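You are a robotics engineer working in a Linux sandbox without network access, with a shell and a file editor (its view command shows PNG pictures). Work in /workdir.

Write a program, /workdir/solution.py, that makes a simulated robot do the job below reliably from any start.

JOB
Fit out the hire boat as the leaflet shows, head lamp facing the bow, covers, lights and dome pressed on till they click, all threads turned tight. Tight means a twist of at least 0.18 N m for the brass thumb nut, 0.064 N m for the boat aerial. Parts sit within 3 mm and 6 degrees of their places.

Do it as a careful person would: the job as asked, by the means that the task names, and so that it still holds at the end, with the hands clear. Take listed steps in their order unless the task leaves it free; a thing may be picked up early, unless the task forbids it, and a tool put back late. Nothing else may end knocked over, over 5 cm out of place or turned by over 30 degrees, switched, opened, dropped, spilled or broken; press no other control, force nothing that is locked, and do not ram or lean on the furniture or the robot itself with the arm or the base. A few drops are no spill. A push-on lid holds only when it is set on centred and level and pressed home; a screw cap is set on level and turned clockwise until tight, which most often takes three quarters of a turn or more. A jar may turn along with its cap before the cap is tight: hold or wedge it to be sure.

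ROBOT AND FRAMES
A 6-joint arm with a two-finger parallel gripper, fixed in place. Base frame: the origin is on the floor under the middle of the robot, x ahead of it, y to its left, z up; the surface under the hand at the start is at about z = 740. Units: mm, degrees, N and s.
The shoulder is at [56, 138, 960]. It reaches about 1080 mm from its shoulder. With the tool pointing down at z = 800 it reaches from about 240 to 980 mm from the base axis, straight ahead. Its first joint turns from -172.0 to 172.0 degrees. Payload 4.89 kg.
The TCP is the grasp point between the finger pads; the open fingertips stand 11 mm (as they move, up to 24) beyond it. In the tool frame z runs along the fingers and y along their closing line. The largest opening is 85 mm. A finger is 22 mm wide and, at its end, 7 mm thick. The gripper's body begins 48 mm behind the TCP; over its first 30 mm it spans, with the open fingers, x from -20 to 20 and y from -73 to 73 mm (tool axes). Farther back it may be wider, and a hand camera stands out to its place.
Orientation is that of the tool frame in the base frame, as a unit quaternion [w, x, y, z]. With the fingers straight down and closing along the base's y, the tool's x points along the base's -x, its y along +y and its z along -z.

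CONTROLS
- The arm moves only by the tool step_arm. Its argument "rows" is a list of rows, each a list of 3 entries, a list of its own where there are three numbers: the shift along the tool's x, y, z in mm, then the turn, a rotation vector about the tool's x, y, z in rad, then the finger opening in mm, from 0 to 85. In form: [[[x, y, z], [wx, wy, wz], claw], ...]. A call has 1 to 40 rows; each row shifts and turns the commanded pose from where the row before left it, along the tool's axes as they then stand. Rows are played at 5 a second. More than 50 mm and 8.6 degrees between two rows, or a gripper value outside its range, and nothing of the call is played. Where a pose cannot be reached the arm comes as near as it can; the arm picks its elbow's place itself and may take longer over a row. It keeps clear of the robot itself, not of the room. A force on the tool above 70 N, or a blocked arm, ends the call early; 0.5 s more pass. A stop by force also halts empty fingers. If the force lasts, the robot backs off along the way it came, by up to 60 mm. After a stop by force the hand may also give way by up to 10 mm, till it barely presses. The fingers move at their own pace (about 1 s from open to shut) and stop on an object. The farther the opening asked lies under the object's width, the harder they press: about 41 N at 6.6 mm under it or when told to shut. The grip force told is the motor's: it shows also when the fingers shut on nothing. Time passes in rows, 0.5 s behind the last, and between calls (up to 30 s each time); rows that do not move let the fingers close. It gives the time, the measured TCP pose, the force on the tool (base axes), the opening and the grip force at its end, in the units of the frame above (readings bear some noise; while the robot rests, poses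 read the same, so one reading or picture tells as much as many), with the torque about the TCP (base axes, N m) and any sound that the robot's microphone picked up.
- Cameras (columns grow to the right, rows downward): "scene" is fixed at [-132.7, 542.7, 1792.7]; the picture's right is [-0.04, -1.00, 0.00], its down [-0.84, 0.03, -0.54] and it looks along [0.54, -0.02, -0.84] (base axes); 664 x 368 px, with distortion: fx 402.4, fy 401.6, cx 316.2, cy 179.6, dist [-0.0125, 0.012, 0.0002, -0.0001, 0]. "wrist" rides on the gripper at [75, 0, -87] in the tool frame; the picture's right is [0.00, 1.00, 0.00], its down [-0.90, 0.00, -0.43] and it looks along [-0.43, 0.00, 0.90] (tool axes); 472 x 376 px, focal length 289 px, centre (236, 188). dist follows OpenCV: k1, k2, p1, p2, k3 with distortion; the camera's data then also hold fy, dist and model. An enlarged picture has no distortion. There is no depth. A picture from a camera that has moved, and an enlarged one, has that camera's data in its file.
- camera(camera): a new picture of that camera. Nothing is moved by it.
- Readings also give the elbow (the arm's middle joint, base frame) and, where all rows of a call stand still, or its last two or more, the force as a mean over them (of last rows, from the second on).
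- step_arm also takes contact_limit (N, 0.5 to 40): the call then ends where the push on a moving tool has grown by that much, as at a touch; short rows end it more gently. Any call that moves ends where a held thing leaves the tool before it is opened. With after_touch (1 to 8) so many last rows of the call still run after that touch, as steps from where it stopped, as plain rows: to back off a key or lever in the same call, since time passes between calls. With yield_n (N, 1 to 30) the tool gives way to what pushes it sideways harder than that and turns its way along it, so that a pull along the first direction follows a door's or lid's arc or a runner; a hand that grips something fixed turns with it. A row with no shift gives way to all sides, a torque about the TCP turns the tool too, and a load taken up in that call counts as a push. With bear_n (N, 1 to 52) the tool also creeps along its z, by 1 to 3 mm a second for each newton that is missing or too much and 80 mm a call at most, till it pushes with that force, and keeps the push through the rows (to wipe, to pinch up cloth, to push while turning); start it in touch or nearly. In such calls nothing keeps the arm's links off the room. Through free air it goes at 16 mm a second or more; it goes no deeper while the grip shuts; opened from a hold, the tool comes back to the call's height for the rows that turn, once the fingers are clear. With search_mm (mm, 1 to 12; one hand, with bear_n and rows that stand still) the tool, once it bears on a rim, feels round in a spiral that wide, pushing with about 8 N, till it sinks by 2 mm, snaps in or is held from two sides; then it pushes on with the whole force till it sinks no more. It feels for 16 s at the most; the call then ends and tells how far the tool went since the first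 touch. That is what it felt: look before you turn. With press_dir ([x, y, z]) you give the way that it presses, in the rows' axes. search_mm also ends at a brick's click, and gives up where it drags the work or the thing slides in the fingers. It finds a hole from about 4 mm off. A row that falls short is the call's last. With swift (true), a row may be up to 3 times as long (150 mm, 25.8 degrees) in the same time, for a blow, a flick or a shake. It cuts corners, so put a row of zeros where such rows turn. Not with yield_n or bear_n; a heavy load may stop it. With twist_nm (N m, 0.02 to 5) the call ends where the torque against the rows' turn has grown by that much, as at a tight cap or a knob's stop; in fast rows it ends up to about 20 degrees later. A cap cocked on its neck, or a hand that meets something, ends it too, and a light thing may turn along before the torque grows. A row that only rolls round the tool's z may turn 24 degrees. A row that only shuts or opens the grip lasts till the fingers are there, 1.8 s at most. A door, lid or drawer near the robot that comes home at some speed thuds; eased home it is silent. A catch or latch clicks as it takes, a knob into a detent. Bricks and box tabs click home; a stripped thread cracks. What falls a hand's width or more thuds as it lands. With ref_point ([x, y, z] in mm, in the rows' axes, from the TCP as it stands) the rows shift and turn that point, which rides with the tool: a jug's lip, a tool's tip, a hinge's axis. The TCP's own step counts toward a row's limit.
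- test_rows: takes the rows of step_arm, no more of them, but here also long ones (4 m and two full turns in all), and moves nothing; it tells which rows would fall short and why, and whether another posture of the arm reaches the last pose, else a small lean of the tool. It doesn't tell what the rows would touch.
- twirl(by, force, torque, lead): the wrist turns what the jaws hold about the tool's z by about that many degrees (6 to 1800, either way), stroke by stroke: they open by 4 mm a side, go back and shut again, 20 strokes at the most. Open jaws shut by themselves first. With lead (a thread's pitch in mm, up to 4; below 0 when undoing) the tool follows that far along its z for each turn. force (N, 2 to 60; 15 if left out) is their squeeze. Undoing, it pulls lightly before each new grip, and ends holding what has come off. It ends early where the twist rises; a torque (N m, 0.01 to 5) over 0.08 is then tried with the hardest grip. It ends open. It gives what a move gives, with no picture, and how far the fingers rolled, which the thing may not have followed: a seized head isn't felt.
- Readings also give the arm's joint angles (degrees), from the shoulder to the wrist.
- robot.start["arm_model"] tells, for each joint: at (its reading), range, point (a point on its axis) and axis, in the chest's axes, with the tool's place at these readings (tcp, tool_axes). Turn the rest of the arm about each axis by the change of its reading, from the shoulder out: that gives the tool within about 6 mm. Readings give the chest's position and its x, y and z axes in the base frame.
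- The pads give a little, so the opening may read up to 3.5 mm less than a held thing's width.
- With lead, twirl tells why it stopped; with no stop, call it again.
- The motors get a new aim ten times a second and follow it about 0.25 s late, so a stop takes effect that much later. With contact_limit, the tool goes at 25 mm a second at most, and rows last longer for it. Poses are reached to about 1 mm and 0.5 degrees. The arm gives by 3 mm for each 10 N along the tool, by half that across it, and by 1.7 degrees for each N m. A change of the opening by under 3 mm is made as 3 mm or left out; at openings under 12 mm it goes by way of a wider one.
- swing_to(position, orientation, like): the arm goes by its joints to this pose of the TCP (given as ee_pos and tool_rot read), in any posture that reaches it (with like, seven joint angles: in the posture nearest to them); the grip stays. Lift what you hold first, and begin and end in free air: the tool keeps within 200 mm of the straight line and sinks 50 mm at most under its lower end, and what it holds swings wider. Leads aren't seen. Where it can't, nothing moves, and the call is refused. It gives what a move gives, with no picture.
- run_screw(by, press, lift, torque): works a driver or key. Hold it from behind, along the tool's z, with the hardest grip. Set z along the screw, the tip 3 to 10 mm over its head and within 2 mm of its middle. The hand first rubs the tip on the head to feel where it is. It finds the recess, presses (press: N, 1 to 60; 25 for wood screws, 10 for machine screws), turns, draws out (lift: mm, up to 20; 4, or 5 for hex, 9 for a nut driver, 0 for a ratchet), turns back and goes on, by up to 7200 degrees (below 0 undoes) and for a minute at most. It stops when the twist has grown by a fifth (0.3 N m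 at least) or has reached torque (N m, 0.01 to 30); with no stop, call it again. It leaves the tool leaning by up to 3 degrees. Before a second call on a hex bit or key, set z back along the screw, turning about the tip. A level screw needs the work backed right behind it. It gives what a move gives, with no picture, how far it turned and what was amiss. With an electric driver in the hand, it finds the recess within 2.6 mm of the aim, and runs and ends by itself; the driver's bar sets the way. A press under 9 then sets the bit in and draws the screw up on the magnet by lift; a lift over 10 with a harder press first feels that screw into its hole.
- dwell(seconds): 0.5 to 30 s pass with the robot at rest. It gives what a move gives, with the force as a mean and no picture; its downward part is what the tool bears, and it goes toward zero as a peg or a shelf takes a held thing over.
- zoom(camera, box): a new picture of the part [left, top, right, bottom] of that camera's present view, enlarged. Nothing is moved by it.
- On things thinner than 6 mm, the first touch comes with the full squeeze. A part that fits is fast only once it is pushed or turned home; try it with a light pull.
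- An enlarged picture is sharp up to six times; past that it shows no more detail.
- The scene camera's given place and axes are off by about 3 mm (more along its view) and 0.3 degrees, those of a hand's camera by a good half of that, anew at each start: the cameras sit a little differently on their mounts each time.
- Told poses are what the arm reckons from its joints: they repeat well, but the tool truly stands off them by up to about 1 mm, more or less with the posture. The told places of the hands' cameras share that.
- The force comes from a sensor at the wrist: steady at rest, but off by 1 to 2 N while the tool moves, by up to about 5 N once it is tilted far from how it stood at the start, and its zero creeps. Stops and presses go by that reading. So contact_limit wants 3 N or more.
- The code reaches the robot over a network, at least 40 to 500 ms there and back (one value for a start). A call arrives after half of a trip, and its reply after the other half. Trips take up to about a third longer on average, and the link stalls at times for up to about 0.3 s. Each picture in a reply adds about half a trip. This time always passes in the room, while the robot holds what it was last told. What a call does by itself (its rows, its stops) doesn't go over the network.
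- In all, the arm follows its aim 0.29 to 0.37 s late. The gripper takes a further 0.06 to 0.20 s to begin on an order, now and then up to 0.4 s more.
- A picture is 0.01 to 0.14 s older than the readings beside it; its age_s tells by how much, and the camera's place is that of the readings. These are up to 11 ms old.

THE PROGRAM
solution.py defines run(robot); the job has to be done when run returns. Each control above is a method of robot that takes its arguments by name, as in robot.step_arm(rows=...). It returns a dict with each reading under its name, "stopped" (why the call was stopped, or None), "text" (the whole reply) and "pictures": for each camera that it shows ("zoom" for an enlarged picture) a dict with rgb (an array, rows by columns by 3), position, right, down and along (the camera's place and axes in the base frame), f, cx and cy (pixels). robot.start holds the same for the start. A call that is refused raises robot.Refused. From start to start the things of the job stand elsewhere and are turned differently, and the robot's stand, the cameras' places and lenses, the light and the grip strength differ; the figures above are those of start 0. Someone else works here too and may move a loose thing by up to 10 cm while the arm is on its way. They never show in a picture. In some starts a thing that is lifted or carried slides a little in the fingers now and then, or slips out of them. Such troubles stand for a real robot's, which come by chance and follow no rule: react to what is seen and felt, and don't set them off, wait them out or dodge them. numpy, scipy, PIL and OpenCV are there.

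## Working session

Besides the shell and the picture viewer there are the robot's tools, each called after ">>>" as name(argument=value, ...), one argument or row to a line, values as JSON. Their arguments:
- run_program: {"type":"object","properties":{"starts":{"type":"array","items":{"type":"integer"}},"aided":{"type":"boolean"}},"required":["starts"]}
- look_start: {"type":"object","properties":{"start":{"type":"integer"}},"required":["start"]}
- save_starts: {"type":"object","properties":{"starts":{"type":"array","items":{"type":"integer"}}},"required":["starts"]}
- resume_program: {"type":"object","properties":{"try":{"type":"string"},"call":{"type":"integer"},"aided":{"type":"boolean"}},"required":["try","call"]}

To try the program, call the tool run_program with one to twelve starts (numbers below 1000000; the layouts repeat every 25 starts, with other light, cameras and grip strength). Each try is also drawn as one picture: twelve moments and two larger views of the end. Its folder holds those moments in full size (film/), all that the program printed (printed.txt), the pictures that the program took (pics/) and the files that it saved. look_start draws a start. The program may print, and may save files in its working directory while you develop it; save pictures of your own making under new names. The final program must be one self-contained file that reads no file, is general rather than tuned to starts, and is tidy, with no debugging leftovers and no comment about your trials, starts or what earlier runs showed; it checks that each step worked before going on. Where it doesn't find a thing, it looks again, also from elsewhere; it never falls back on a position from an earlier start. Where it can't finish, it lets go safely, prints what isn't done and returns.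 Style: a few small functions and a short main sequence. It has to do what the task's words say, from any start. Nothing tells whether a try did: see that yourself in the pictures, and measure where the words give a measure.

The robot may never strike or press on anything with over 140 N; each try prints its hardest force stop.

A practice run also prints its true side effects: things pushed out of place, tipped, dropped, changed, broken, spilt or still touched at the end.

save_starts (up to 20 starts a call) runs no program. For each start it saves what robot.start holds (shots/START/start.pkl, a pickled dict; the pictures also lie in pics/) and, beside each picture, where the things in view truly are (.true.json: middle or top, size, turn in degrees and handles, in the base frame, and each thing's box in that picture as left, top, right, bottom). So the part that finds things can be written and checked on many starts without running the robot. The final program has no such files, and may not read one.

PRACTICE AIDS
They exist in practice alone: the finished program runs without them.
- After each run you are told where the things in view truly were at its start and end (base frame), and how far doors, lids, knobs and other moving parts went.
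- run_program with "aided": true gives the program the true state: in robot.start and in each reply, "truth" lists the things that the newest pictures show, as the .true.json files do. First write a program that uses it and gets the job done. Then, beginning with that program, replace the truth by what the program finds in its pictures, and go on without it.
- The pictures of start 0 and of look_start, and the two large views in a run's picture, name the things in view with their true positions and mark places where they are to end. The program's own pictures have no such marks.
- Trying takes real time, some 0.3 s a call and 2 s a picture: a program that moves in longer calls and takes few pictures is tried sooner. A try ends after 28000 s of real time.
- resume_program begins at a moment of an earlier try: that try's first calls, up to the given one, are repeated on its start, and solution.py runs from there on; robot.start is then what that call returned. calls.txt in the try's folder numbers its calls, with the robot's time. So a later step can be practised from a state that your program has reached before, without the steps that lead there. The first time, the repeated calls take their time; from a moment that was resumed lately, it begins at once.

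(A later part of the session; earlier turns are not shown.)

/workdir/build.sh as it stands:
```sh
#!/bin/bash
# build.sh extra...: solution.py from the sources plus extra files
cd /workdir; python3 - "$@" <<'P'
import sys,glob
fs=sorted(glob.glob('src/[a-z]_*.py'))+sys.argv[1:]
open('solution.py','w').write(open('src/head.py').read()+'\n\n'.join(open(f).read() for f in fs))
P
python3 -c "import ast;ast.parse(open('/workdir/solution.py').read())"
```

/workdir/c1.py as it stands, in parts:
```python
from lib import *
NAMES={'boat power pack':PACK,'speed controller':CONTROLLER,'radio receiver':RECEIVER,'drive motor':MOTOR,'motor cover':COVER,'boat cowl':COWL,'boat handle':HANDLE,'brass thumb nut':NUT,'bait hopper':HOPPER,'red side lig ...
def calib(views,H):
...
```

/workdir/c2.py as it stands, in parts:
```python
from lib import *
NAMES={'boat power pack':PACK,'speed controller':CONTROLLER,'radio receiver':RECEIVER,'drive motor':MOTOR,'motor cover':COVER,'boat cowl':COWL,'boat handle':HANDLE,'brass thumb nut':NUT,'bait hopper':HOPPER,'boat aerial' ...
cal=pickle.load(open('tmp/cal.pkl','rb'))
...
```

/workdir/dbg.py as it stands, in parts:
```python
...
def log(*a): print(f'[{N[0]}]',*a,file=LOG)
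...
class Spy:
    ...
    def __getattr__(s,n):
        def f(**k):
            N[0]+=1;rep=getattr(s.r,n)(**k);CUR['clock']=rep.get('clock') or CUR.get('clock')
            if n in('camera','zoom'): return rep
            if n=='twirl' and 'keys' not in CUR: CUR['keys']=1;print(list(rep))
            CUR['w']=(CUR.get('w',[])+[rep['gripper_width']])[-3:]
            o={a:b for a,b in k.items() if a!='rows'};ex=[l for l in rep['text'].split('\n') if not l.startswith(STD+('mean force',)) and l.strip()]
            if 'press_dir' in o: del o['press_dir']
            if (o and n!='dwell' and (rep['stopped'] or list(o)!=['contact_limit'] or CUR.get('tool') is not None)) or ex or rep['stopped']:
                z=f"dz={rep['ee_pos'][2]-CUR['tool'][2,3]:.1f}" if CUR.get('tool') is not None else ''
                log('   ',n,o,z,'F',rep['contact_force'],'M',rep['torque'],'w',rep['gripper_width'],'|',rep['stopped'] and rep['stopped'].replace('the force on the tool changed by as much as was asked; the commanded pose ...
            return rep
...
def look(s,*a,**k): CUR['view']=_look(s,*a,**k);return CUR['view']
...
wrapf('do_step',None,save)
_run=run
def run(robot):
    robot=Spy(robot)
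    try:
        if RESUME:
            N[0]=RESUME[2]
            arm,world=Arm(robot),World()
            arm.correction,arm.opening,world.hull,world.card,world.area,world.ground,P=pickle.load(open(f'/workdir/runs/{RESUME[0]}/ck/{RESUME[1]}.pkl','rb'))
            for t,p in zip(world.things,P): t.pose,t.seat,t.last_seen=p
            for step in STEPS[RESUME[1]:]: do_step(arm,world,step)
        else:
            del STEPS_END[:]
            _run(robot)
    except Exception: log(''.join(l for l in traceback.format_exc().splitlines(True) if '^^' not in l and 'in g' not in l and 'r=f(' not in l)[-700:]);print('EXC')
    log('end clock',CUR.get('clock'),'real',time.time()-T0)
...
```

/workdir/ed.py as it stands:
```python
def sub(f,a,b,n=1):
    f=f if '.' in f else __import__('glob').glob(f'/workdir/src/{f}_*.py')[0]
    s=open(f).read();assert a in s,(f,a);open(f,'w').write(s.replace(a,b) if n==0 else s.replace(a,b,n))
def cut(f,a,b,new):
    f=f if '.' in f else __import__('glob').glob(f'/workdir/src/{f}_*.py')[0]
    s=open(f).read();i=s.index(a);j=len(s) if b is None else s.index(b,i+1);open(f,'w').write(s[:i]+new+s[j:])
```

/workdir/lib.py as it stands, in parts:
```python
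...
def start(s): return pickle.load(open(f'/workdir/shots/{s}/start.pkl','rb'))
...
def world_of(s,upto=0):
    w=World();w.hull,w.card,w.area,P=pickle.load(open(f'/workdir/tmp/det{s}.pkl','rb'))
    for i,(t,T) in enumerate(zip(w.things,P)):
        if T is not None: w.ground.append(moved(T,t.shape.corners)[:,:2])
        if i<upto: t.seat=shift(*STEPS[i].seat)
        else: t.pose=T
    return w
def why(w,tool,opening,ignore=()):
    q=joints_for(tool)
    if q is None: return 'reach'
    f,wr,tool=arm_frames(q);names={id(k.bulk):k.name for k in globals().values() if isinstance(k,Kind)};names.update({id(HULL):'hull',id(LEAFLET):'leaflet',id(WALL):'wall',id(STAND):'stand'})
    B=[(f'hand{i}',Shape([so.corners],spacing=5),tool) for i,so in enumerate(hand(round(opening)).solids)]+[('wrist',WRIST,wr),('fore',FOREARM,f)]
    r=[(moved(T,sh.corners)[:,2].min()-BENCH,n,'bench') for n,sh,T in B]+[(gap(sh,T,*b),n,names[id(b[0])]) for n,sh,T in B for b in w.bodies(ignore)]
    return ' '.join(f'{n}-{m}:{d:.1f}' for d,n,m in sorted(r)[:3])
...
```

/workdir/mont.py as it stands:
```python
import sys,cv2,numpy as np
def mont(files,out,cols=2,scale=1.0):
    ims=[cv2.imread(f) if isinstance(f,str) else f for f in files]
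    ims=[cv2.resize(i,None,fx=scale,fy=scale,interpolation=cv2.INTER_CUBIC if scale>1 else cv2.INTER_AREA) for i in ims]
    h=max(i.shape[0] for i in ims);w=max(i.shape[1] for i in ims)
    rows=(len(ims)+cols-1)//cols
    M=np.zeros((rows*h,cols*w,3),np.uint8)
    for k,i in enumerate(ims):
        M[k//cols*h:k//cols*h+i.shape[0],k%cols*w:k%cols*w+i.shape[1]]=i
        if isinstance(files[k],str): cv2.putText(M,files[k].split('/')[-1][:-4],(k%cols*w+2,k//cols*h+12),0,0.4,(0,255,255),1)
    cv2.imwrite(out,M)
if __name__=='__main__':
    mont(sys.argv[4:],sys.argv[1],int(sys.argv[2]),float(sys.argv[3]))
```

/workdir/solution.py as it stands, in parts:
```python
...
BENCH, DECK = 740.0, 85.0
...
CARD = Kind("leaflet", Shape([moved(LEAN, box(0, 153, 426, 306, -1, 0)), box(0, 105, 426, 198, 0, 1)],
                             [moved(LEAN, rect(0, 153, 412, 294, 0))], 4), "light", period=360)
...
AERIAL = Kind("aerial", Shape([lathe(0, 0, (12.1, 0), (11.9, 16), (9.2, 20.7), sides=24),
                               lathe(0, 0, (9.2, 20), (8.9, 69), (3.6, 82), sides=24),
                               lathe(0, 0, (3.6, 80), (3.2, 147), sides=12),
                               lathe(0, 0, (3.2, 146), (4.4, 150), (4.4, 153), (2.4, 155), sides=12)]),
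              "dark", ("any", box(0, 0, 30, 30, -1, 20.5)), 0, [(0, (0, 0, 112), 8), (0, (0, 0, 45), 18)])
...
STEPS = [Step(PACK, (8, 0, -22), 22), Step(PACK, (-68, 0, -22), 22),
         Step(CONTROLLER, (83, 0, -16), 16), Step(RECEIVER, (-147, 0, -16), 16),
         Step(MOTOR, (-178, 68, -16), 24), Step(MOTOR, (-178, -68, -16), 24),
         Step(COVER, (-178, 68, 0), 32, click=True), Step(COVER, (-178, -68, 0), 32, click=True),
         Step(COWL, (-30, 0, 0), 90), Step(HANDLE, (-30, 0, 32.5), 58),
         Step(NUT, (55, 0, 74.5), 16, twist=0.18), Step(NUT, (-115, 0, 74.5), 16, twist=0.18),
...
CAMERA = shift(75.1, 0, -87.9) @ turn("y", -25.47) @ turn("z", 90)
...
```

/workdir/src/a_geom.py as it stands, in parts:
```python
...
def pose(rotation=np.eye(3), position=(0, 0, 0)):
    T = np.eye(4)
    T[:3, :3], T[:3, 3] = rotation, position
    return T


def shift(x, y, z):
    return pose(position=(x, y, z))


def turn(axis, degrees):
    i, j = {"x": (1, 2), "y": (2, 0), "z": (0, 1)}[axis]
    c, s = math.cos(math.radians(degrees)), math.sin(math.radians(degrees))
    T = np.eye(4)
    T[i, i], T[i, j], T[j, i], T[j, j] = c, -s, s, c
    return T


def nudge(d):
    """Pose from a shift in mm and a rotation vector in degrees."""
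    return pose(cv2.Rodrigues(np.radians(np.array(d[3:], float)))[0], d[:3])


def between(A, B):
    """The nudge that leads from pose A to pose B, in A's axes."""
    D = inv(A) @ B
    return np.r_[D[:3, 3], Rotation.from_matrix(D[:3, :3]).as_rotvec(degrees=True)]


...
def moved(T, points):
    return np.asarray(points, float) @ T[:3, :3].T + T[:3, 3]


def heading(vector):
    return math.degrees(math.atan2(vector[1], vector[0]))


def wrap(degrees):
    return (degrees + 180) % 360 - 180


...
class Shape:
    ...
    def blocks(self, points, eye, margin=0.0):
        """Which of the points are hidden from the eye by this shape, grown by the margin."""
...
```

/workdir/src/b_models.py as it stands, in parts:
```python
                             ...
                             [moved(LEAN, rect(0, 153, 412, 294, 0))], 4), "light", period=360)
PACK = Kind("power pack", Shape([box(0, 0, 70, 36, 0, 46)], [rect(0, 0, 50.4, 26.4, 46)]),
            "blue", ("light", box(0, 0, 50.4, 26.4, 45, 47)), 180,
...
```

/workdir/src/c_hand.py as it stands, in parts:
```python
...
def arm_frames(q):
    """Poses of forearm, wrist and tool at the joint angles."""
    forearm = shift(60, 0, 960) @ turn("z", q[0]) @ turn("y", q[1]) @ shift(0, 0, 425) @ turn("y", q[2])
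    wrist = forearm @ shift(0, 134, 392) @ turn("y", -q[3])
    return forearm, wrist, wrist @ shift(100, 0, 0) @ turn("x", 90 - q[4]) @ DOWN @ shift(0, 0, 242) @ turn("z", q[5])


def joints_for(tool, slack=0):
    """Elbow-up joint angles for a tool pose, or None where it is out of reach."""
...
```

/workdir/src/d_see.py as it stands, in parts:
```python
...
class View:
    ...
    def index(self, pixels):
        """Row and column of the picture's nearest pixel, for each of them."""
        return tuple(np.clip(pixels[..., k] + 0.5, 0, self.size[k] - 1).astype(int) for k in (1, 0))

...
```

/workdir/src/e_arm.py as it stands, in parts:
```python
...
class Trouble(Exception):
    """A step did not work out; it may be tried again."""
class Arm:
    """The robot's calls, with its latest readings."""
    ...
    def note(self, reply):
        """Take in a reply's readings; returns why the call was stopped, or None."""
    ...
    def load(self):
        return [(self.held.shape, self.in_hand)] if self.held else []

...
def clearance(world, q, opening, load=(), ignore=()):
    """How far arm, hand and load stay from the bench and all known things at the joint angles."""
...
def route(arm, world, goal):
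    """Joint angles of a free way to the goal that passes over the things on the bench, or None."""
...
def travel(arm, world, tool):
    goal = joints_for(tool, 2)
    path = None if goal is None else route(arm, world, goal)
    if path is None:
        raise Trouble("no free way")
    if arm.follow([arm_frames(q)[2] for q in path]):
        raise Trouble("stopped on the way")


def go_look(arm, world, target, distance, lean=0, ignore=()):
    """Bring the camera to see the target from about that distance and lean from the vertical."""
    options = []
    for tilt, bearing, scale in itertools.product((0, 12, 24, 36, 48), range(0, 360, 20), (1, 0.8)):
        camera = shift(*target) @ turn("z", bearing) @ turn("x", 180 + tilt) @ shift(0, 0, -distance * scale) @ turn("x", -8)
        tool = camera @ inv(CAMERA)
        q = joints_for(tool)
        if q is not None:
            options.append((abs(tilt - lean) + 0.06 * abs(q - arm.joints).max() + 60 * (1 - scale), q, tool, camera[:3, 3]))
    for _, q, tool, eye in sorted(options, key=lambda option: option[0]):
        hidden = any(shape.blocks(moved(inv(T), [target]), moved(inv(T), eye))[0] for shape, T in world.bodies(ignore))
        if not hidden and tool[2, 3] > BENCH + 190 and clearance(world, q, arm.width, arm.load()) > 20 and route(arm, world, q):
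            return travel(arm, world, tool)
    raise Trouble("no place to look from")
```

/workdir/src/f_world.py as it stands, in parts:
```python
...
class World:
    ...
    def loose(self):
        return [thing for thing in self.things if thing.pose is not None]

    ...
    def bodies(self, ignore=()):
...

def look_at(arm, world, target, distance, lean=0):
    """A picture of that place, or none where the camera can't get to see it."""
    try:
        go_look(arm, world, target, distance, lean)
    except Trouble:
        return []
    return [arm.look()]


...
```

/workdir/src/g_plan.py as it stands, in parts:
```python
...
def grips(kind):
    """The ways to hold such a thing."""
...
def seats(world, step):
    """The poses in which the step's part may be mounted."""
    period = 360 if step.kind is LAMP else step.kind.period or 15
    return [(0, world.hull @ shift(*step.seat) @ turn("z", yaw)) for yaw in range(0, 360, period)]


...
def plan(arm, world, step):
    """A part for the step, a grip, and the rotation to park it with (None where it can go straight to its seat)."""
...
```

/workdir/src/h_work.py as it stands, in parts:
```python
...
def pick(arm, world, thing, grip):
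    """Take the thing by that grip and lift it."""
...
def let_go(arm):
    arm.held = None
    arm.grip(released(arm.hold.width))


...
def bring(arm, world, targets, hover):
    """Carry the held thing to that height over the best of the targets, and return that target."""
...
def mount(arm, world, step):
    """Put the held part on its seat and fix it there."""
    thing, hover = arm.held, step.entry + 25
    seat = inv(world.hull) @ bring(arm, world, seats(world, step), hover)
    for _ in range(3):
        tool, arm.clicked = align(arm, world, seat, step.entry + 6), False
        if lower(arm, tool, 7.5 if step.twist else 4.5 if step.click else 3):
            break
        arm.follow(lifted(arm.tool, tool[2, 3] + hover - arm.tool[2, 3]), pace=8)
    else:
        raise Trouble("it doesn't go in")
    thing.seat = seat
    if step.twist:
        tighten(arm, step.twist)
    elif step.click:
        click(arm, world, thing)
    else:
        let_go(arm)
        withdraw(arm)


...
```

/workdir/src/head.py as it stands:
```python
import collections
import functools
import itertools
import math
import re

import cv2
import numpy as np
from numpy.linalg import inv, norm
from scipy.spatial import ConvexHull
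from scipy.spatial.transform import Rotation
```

```bash
cd /workdir && python3 - <<'E'
from ed import *
cut('e','def go_look',None,'''def go_look(arm, world, target, distance, lean=0, side=None):
    """Bring the camera to see the target from about that distance, lean from the vertical and bearing."""
    options = []
    for tilt, bearing, scale in itertools.product((0, 12, 24, 36, 48), range(0, 360, 15), (1, 0.8)):
        camera = shift(*target) @ turn("z", bearing) @ turn("x", 180 + tilt) @ shift(0, 0, -distance * scale) @ turn("x", -8)
        tool, off = camera @ inv(CAMERA), 0 if side is None else abs(wrap(bearing - side))
        q = joints_for(tool)
        if q is not None and off < 50:
            cost = abs(tilt - lean) + off / 3 + 0.06 * abs(q - arm.joints).max() + 60 * (1 - scale)
            options.append((cost, q, tool, camera[:3, 3]))
    for _, q, tool, eye in sorted(options, key=lambda option: option[0]):
        hidden = any(shape.blocks(moved(inv(T), [target]), moved(inv(T), eye))[0] for shape, T in world.bodies())
        if not hidden and tool[2, 3] > target[2] + 90 and clearance(world, q, arm.width, arm.load()) > 20 and route(arm, world, q):
            return travel(arm, world, tool)
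    raise Trouble("no place to look from")
''')
sub('f','''def look_at(arm, world, target, distance, lean=0):''','''def look_at(arm, world, target, distance, lean=0, side=None, size=None):''')
sub('f','''        go_look(arm, world, target, distance, lean)''','''        go_look(arm, world, target, distance, lean, side)''')
sub('f','''    return [arm.look()]''','''    return [arm.look(target, size) if size else arm.look()]''')
sub('e','''    if arm.follow([arm_frames(q)[2] for q in path]):
        raise''','''    if arm.follow([arm_frames(q)[2] for q in path], pace=25 if arm.held else 48) or abs(between(arm.tool, tool)).max() > 5:
        raise''')
sub('h','7.5 if step.twist else 4.5 if step.click else 3','7.5 if step.twist else 9 if step.entry < 11.5 else 4.5 if step.click else 3')
# dev: forced drops
s=open('dbg.py').read()
s=s.replace("            if n=='twirl' and 'keys' not in CUR: CUR['keys']=1;print(list(rep))\n","")
s=s.replace("            if n in('camera','zoom'): return rep","            if rep.get('truth') is not None and n in('camera','zoom'): CUR['truth']=rep['truth']\n            if n in('camera','zoom'): return rep")
s=s.replace("_run=run\n",'''import random
RNG=random.Random()
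_follow=Arm.follow
def follow(s,poses,pace=48,**o):
    if not s.held: CUR['carried']=0
    if s.held and CUR.get('drop') and not o:
        rows=[];last=s.tool;k=None
        for t in poses:
            d=between(last,t);c=max(1,math.ceil(max(norm(d[:3])/pace,norm(d[3:])/8.4)))
            for j in range(c):
                st=between(nudge(d*j/c),nudge(d*(j+1)/c));CUR['carried']+=norm(st[:3])
                if k is None and CUR['carried']>CUR['drop']: k=len(rows)
                rows.append([st[:3].tolist(),np.radians(st[3:]).tolist(),0. if k is None else min(85.,s.width+30)])
            last=t
        if k is not None and k<37:
            log('  FORCED DROP after',round(CUR['drop']));CUR['drop']=None
            r=s.robot.step_arm(rows=rows[:k+3]);s.opening=rows[k][2];r['stopped']='the held thing left the tool';s.note(r)
    return _follow(s,poses,pace,**o)
Arm.follow=follow
_run=run
''')
s=s.replace("    robot=Spy(robot)\n","    robot=Spy(robot);RNG.seed(int(np.asarray(robot.start['pictures']['wrist']['rgb']).sum()))\n")
open('dbg.py','w').write(s)
E
cat > x1.py <<'E'
NAMES={'hopper':'bait hopper','power pack':'boat power pack','green light':'green side','red light':'red side'}
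def pk(v): return (dict(rgb=v.rgb.astype(np.uint8),position=v.told[:3,3],right=v.told[:3,0],down=v.told[:3,1],along=v.told[:3,2],f=v.focal,cx=v.centre[0]+.5,cy=v.centre[1]+.5),inv(v.told)@v.camera)
def drop_test(arm,world,step):
    if step.kind not in [t.kind for t in world.loose() if not hasattr(t,'done')]: return
    for t in world.loose():
        if hasattr(t,'done'): t.kind0,t.kind=t.kind,CARD
    try: thing,grip,rot=plan(arm,world,step)
    finally:
        for t in world.loose():
            if hasattr(t,'done'): t.kind=t.kind0
    thing.done=1;was=thing.pose;CUR['drop']=RNG.uniform(60,330)
    try:
        pick(arm,world,thing,grip)
        if rot is None: bring(arm,world,seats(world,step),step.entry+25)
        else: travel(arm,world,shift(*(world.hull[:3,3]-arm.tool[:3,3])*(.4,.4,0)+(0,0,150))@arm.tool)
    except Trouble as e: log('trouble',e)
    CUR['drop']=None
    if arm.held: let_go(arm);thing.last_seen=np.r_[arm.tool[:2,3],BENCH]
    if thing.pose is not None: return
    tool=arm.tool;views=look_at(arm,world,thing.last_seen,400);tr=list(CUR['truth']);arm.robot.camera(camera='scene');tr+=CUR['truth']
    key=NAMES.get(thing.kind.name,thing.kind.name)
    tr=[t for t in tr if key in t['name'] and all(norm(moved(o.pose,o.shape.middle)-t['centre'])>14 for o in world.loose() if o.kind is thing.kind)]
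    if not tr: return log('NOT SEEN',thing.kind.name,thing.last_seen)
    t=tr[0];c=np.array(t['centre'],float);log('LANDED',thing.kind.name,'from h',round(tool[2,3]-BENCH),'dist',round(norm(c[:2]-tool[:2,3])),'z',t['foot_top_z'],'tilt',t['tilt'],'hull',moved(inv(world.hull),c).round())
    close=[]
    if c[2]>700:
        for lean,side in ((24,None),(48,0),(48,90),(48,180),(48,270)): close+=look_at(arm,world,c+(0,0,15),max(260,thing.shape.radius*2.4),lean,side,thing.shape.radius*1.2+25)
    os.makedirs('drop',exist_ok=True)
    pickle.dump(dict(kind=thing.kind.name,index=world.things.index(thing),truth=t,was=was,tool=tool,wide=[pk(v) for v in views],close=[pk(v) for v in close],width=arm.width,world=(world.hull,world.card,world.area,world.ground,[(t.pose,t.seat,t.last_seen) for t in world.things])),open(f'drop/{N[0]:04d}.pkl','wb'))
    thing.last_seen=None
    if c[2]>700: thing.pose=shift(*c)@turn('z',t['yaw'])@turn('y',t['tilt'])@shift(*-thing.shape.middle)
_ds=do_step
def do_step(arm,world,step):
    if min(norm(world.hull[:2,3]-p) for p in MODE_A)<15:
        if STEPS.index(step) in (8,16,17,18): _ds(arm,world,step)
    else:
        try: drop_test(arm,world,step)
        except Trouble as e: log('trouble',e)
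E
python3 - <<'E'
import json
P=[[t['centre'][:2] for t in json.load(open(f'/workdir/shots/{s}/pics/000_scene.true.json'))['things'] if 'hull' in t['name']][0] for s in range(12)];print(P)
open('/workdir/tmp/cfg2.py','w').write(f'MODE_A={[P[i] for i in (1,2,5)]}\n')
E
echo "RESUME=None;ONLY=range(19)" > tmp/cfg.py; ./build.sh dbg.py x1.py tmp/cfg.py tmp/cfg2.py; cat p1.py | head -30
```

```text
[[562.0, 421.0], [591.0, 383.0], [544.0, 479.0], [631.0, 431.0], [627.0, 268.0], [669.0, 324.0], [371.0, -443.0], [540.0, 488.0], [693.0, 424.0], [586.0, 451.0], [658.0, 410.0], [564.0, 430.0]]
from lib import *
class A: joints=np.zeros(6)
for s in map(int,sys.argv[1:]):
    w=world_of(s);out=[]
    for st in STEPS:
        for n in range(5):
            t0=time.time()
            try: t,g,rot=plan(A,w,st)
            except Trouble as e:
                out.append(f'{st.kind.name} NONE {time.time()-t0:.0f}s');t=next((t for t in w.loose() if t.kind is st.kind),None);break
            c,o=opening_for(w,t,g)
            if rot is not None or g.tilt or c>3 or time.time()-t0>3: out.append(f'{t.kind.name[-6:]}{"" if rot is None else " H" if rot is t.pose else " U"} t{g.tilt} sk{norm(between(g.tool,g.entry)[3:]):.0f} o{o-g.width:.0f}/{c:.0f} {time.time()-t0:.0f}s')
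            if rot is None: break
            T=placing(w,t,inv(g.tool),g.width,parking(w,t,t.pose[:3,3],rot),30)[1];out[-1]+=f' d{norm(T[:2,3]-t.pose[:2,3]):.0f}';t.pose=T
        if t: t.pose=None;t.seat=shift(*st.seat)
    print(s,'|'.join(out),flush=True)
```

```bash
cd /workdir && (timeout 550 python3 p1.py 0 1 2 3 4 5 > tmp/o1.txt 2>&1 & timeout 550 python3 p1.py 6 7 8 9 10 11 > tmp/o2.txt 2>&1; wait); cat tmp/o1.txt tmp/o2.txt | sed 's/ sk0//g; s/ [0-2]s//g' | cut -c1-420
```

```text
0 cowl t0 o12/3| light H t105 o20/1 6s d36| light U t60 o20/1 d0| light H t90 sk7 o21/1 3s d63| light U t60 o20/1 d0|dome H t15 sk7 o22/1 d150
1 ceiver H t30 o20/0 d182|cowl H t0 sk14 o13/8 6s d34|cowl t0 o12/3| light H t90 o20/1 3s d14| light U t60 o20/1 d30| light H t105 o20/1 11s d71| light U t45 o20/3 d0
2 d lamp H t0 sk7 o24/1 d108| light U t60 o20/1 d0| light H t105 o20/1 3s d14| light U t60 o20/1 d0
3 r pack H t45 o15/1 d240|ceiver t15 o20/0|hopper H t0 sk14 o26/0 d150|d lamp H t0 sk7 o24/1 d85| light U t60 o20/1 d0| light H t90 sk45 o36/1 5s d31| light U t60 o20/1 d0
4 r pack t15 o20/0|roller t0 o7/8|d lamp t15 o20/1| light H t90 sk7 o21/1 4s d62| light U t60 o20/1 d0| light H t90 sk7 o21/1 3s d14| light U t60 o20/1 d0
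5 r pack t15 o20/0|ceiver H t0 o12/5 d30|ceiver t0 o7/8|cowl H t0 sk21 o14/13 8s d43|mb nut H t0 sk7 o22/1 13s d201| light H t120 sk45 o32/1 d237| light U t60 o20/1 d0| light U t60 o20/1 d67|dome t15 o20/1 5s
6 cowl t15 o12/4|d lamp H t15 sk7 o23/1 d67| light H t90 o20/1 d14| light U t45 o20/3 d0| light H t90 o20/1 3s d14| light U t60 o20/1 d0
7  motor t15 o20/0| light U t60 o20/1 d0| light U t60 o20/1 d30
8 r pack t15 o20/0|ceiver H t30 o20/0 d180|cowl H t0 sk14 o11/10 5s d27|aerial NONE| light H t105 o20/1 d123| light U t60 o20/1 d0| light U t60 o20/1 d0|dome t15 o20/1
9 r pack t0 o7/8|r pack H t30 o15/1 d212| motor t15 o20/0 4s|cowl H t0 sk14 o25/3 4s d34| light U t60 o20/1 d0| light U t60 o20/1 d0
10  motor t15 o20/0| light H t90 sk7 o21/1 3s d96| light U t60 o20/1 d30| light t0 o12/6| light H t90 o20/1 d58| light U t60 o20/1 d0
11 r pack H t30 sk21 o19/16 d258|cowl H t0 sk14 o11/8 5s d27|cowl t0 o12/3| light H t90 o20/1 d74| light U t60 o20/1 d0| light U t60 o20/1 d0|dome t15 o20/1
```

```bash
cd /workdir && cat > t3.py <<'E'
from lib import *
w=world_of(8,12);t=[t for t in w.loose() if t.kind is AERIAL];print(len(t))
t=t[0];print(t.pose[:3,3],moved(inv(w.hull),t.pose[:3,3]))
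for g in grips(AERIAL):
    if g.tilt==0 and g.cost in (0,2) and round(heading(g.tool[:,0]))%60==0: print(g.cost,round(heading(g.tool[:,0])),why(w,t.pose@g.tool,28,[t]),'|',why(w,w.hull@shift(-207,0,0)@g.tool,28,[t]))
E
python3 t3.py
```

```text
0Traceback (most recent call last):
  File "/workdir/t3.py", line 3, in <module>
    t=t[0];print(t.pose[:3,3],moved(inv(w.hull),t.pose[:3,3]))
      ~^^^
IndexError: list index out of range
```

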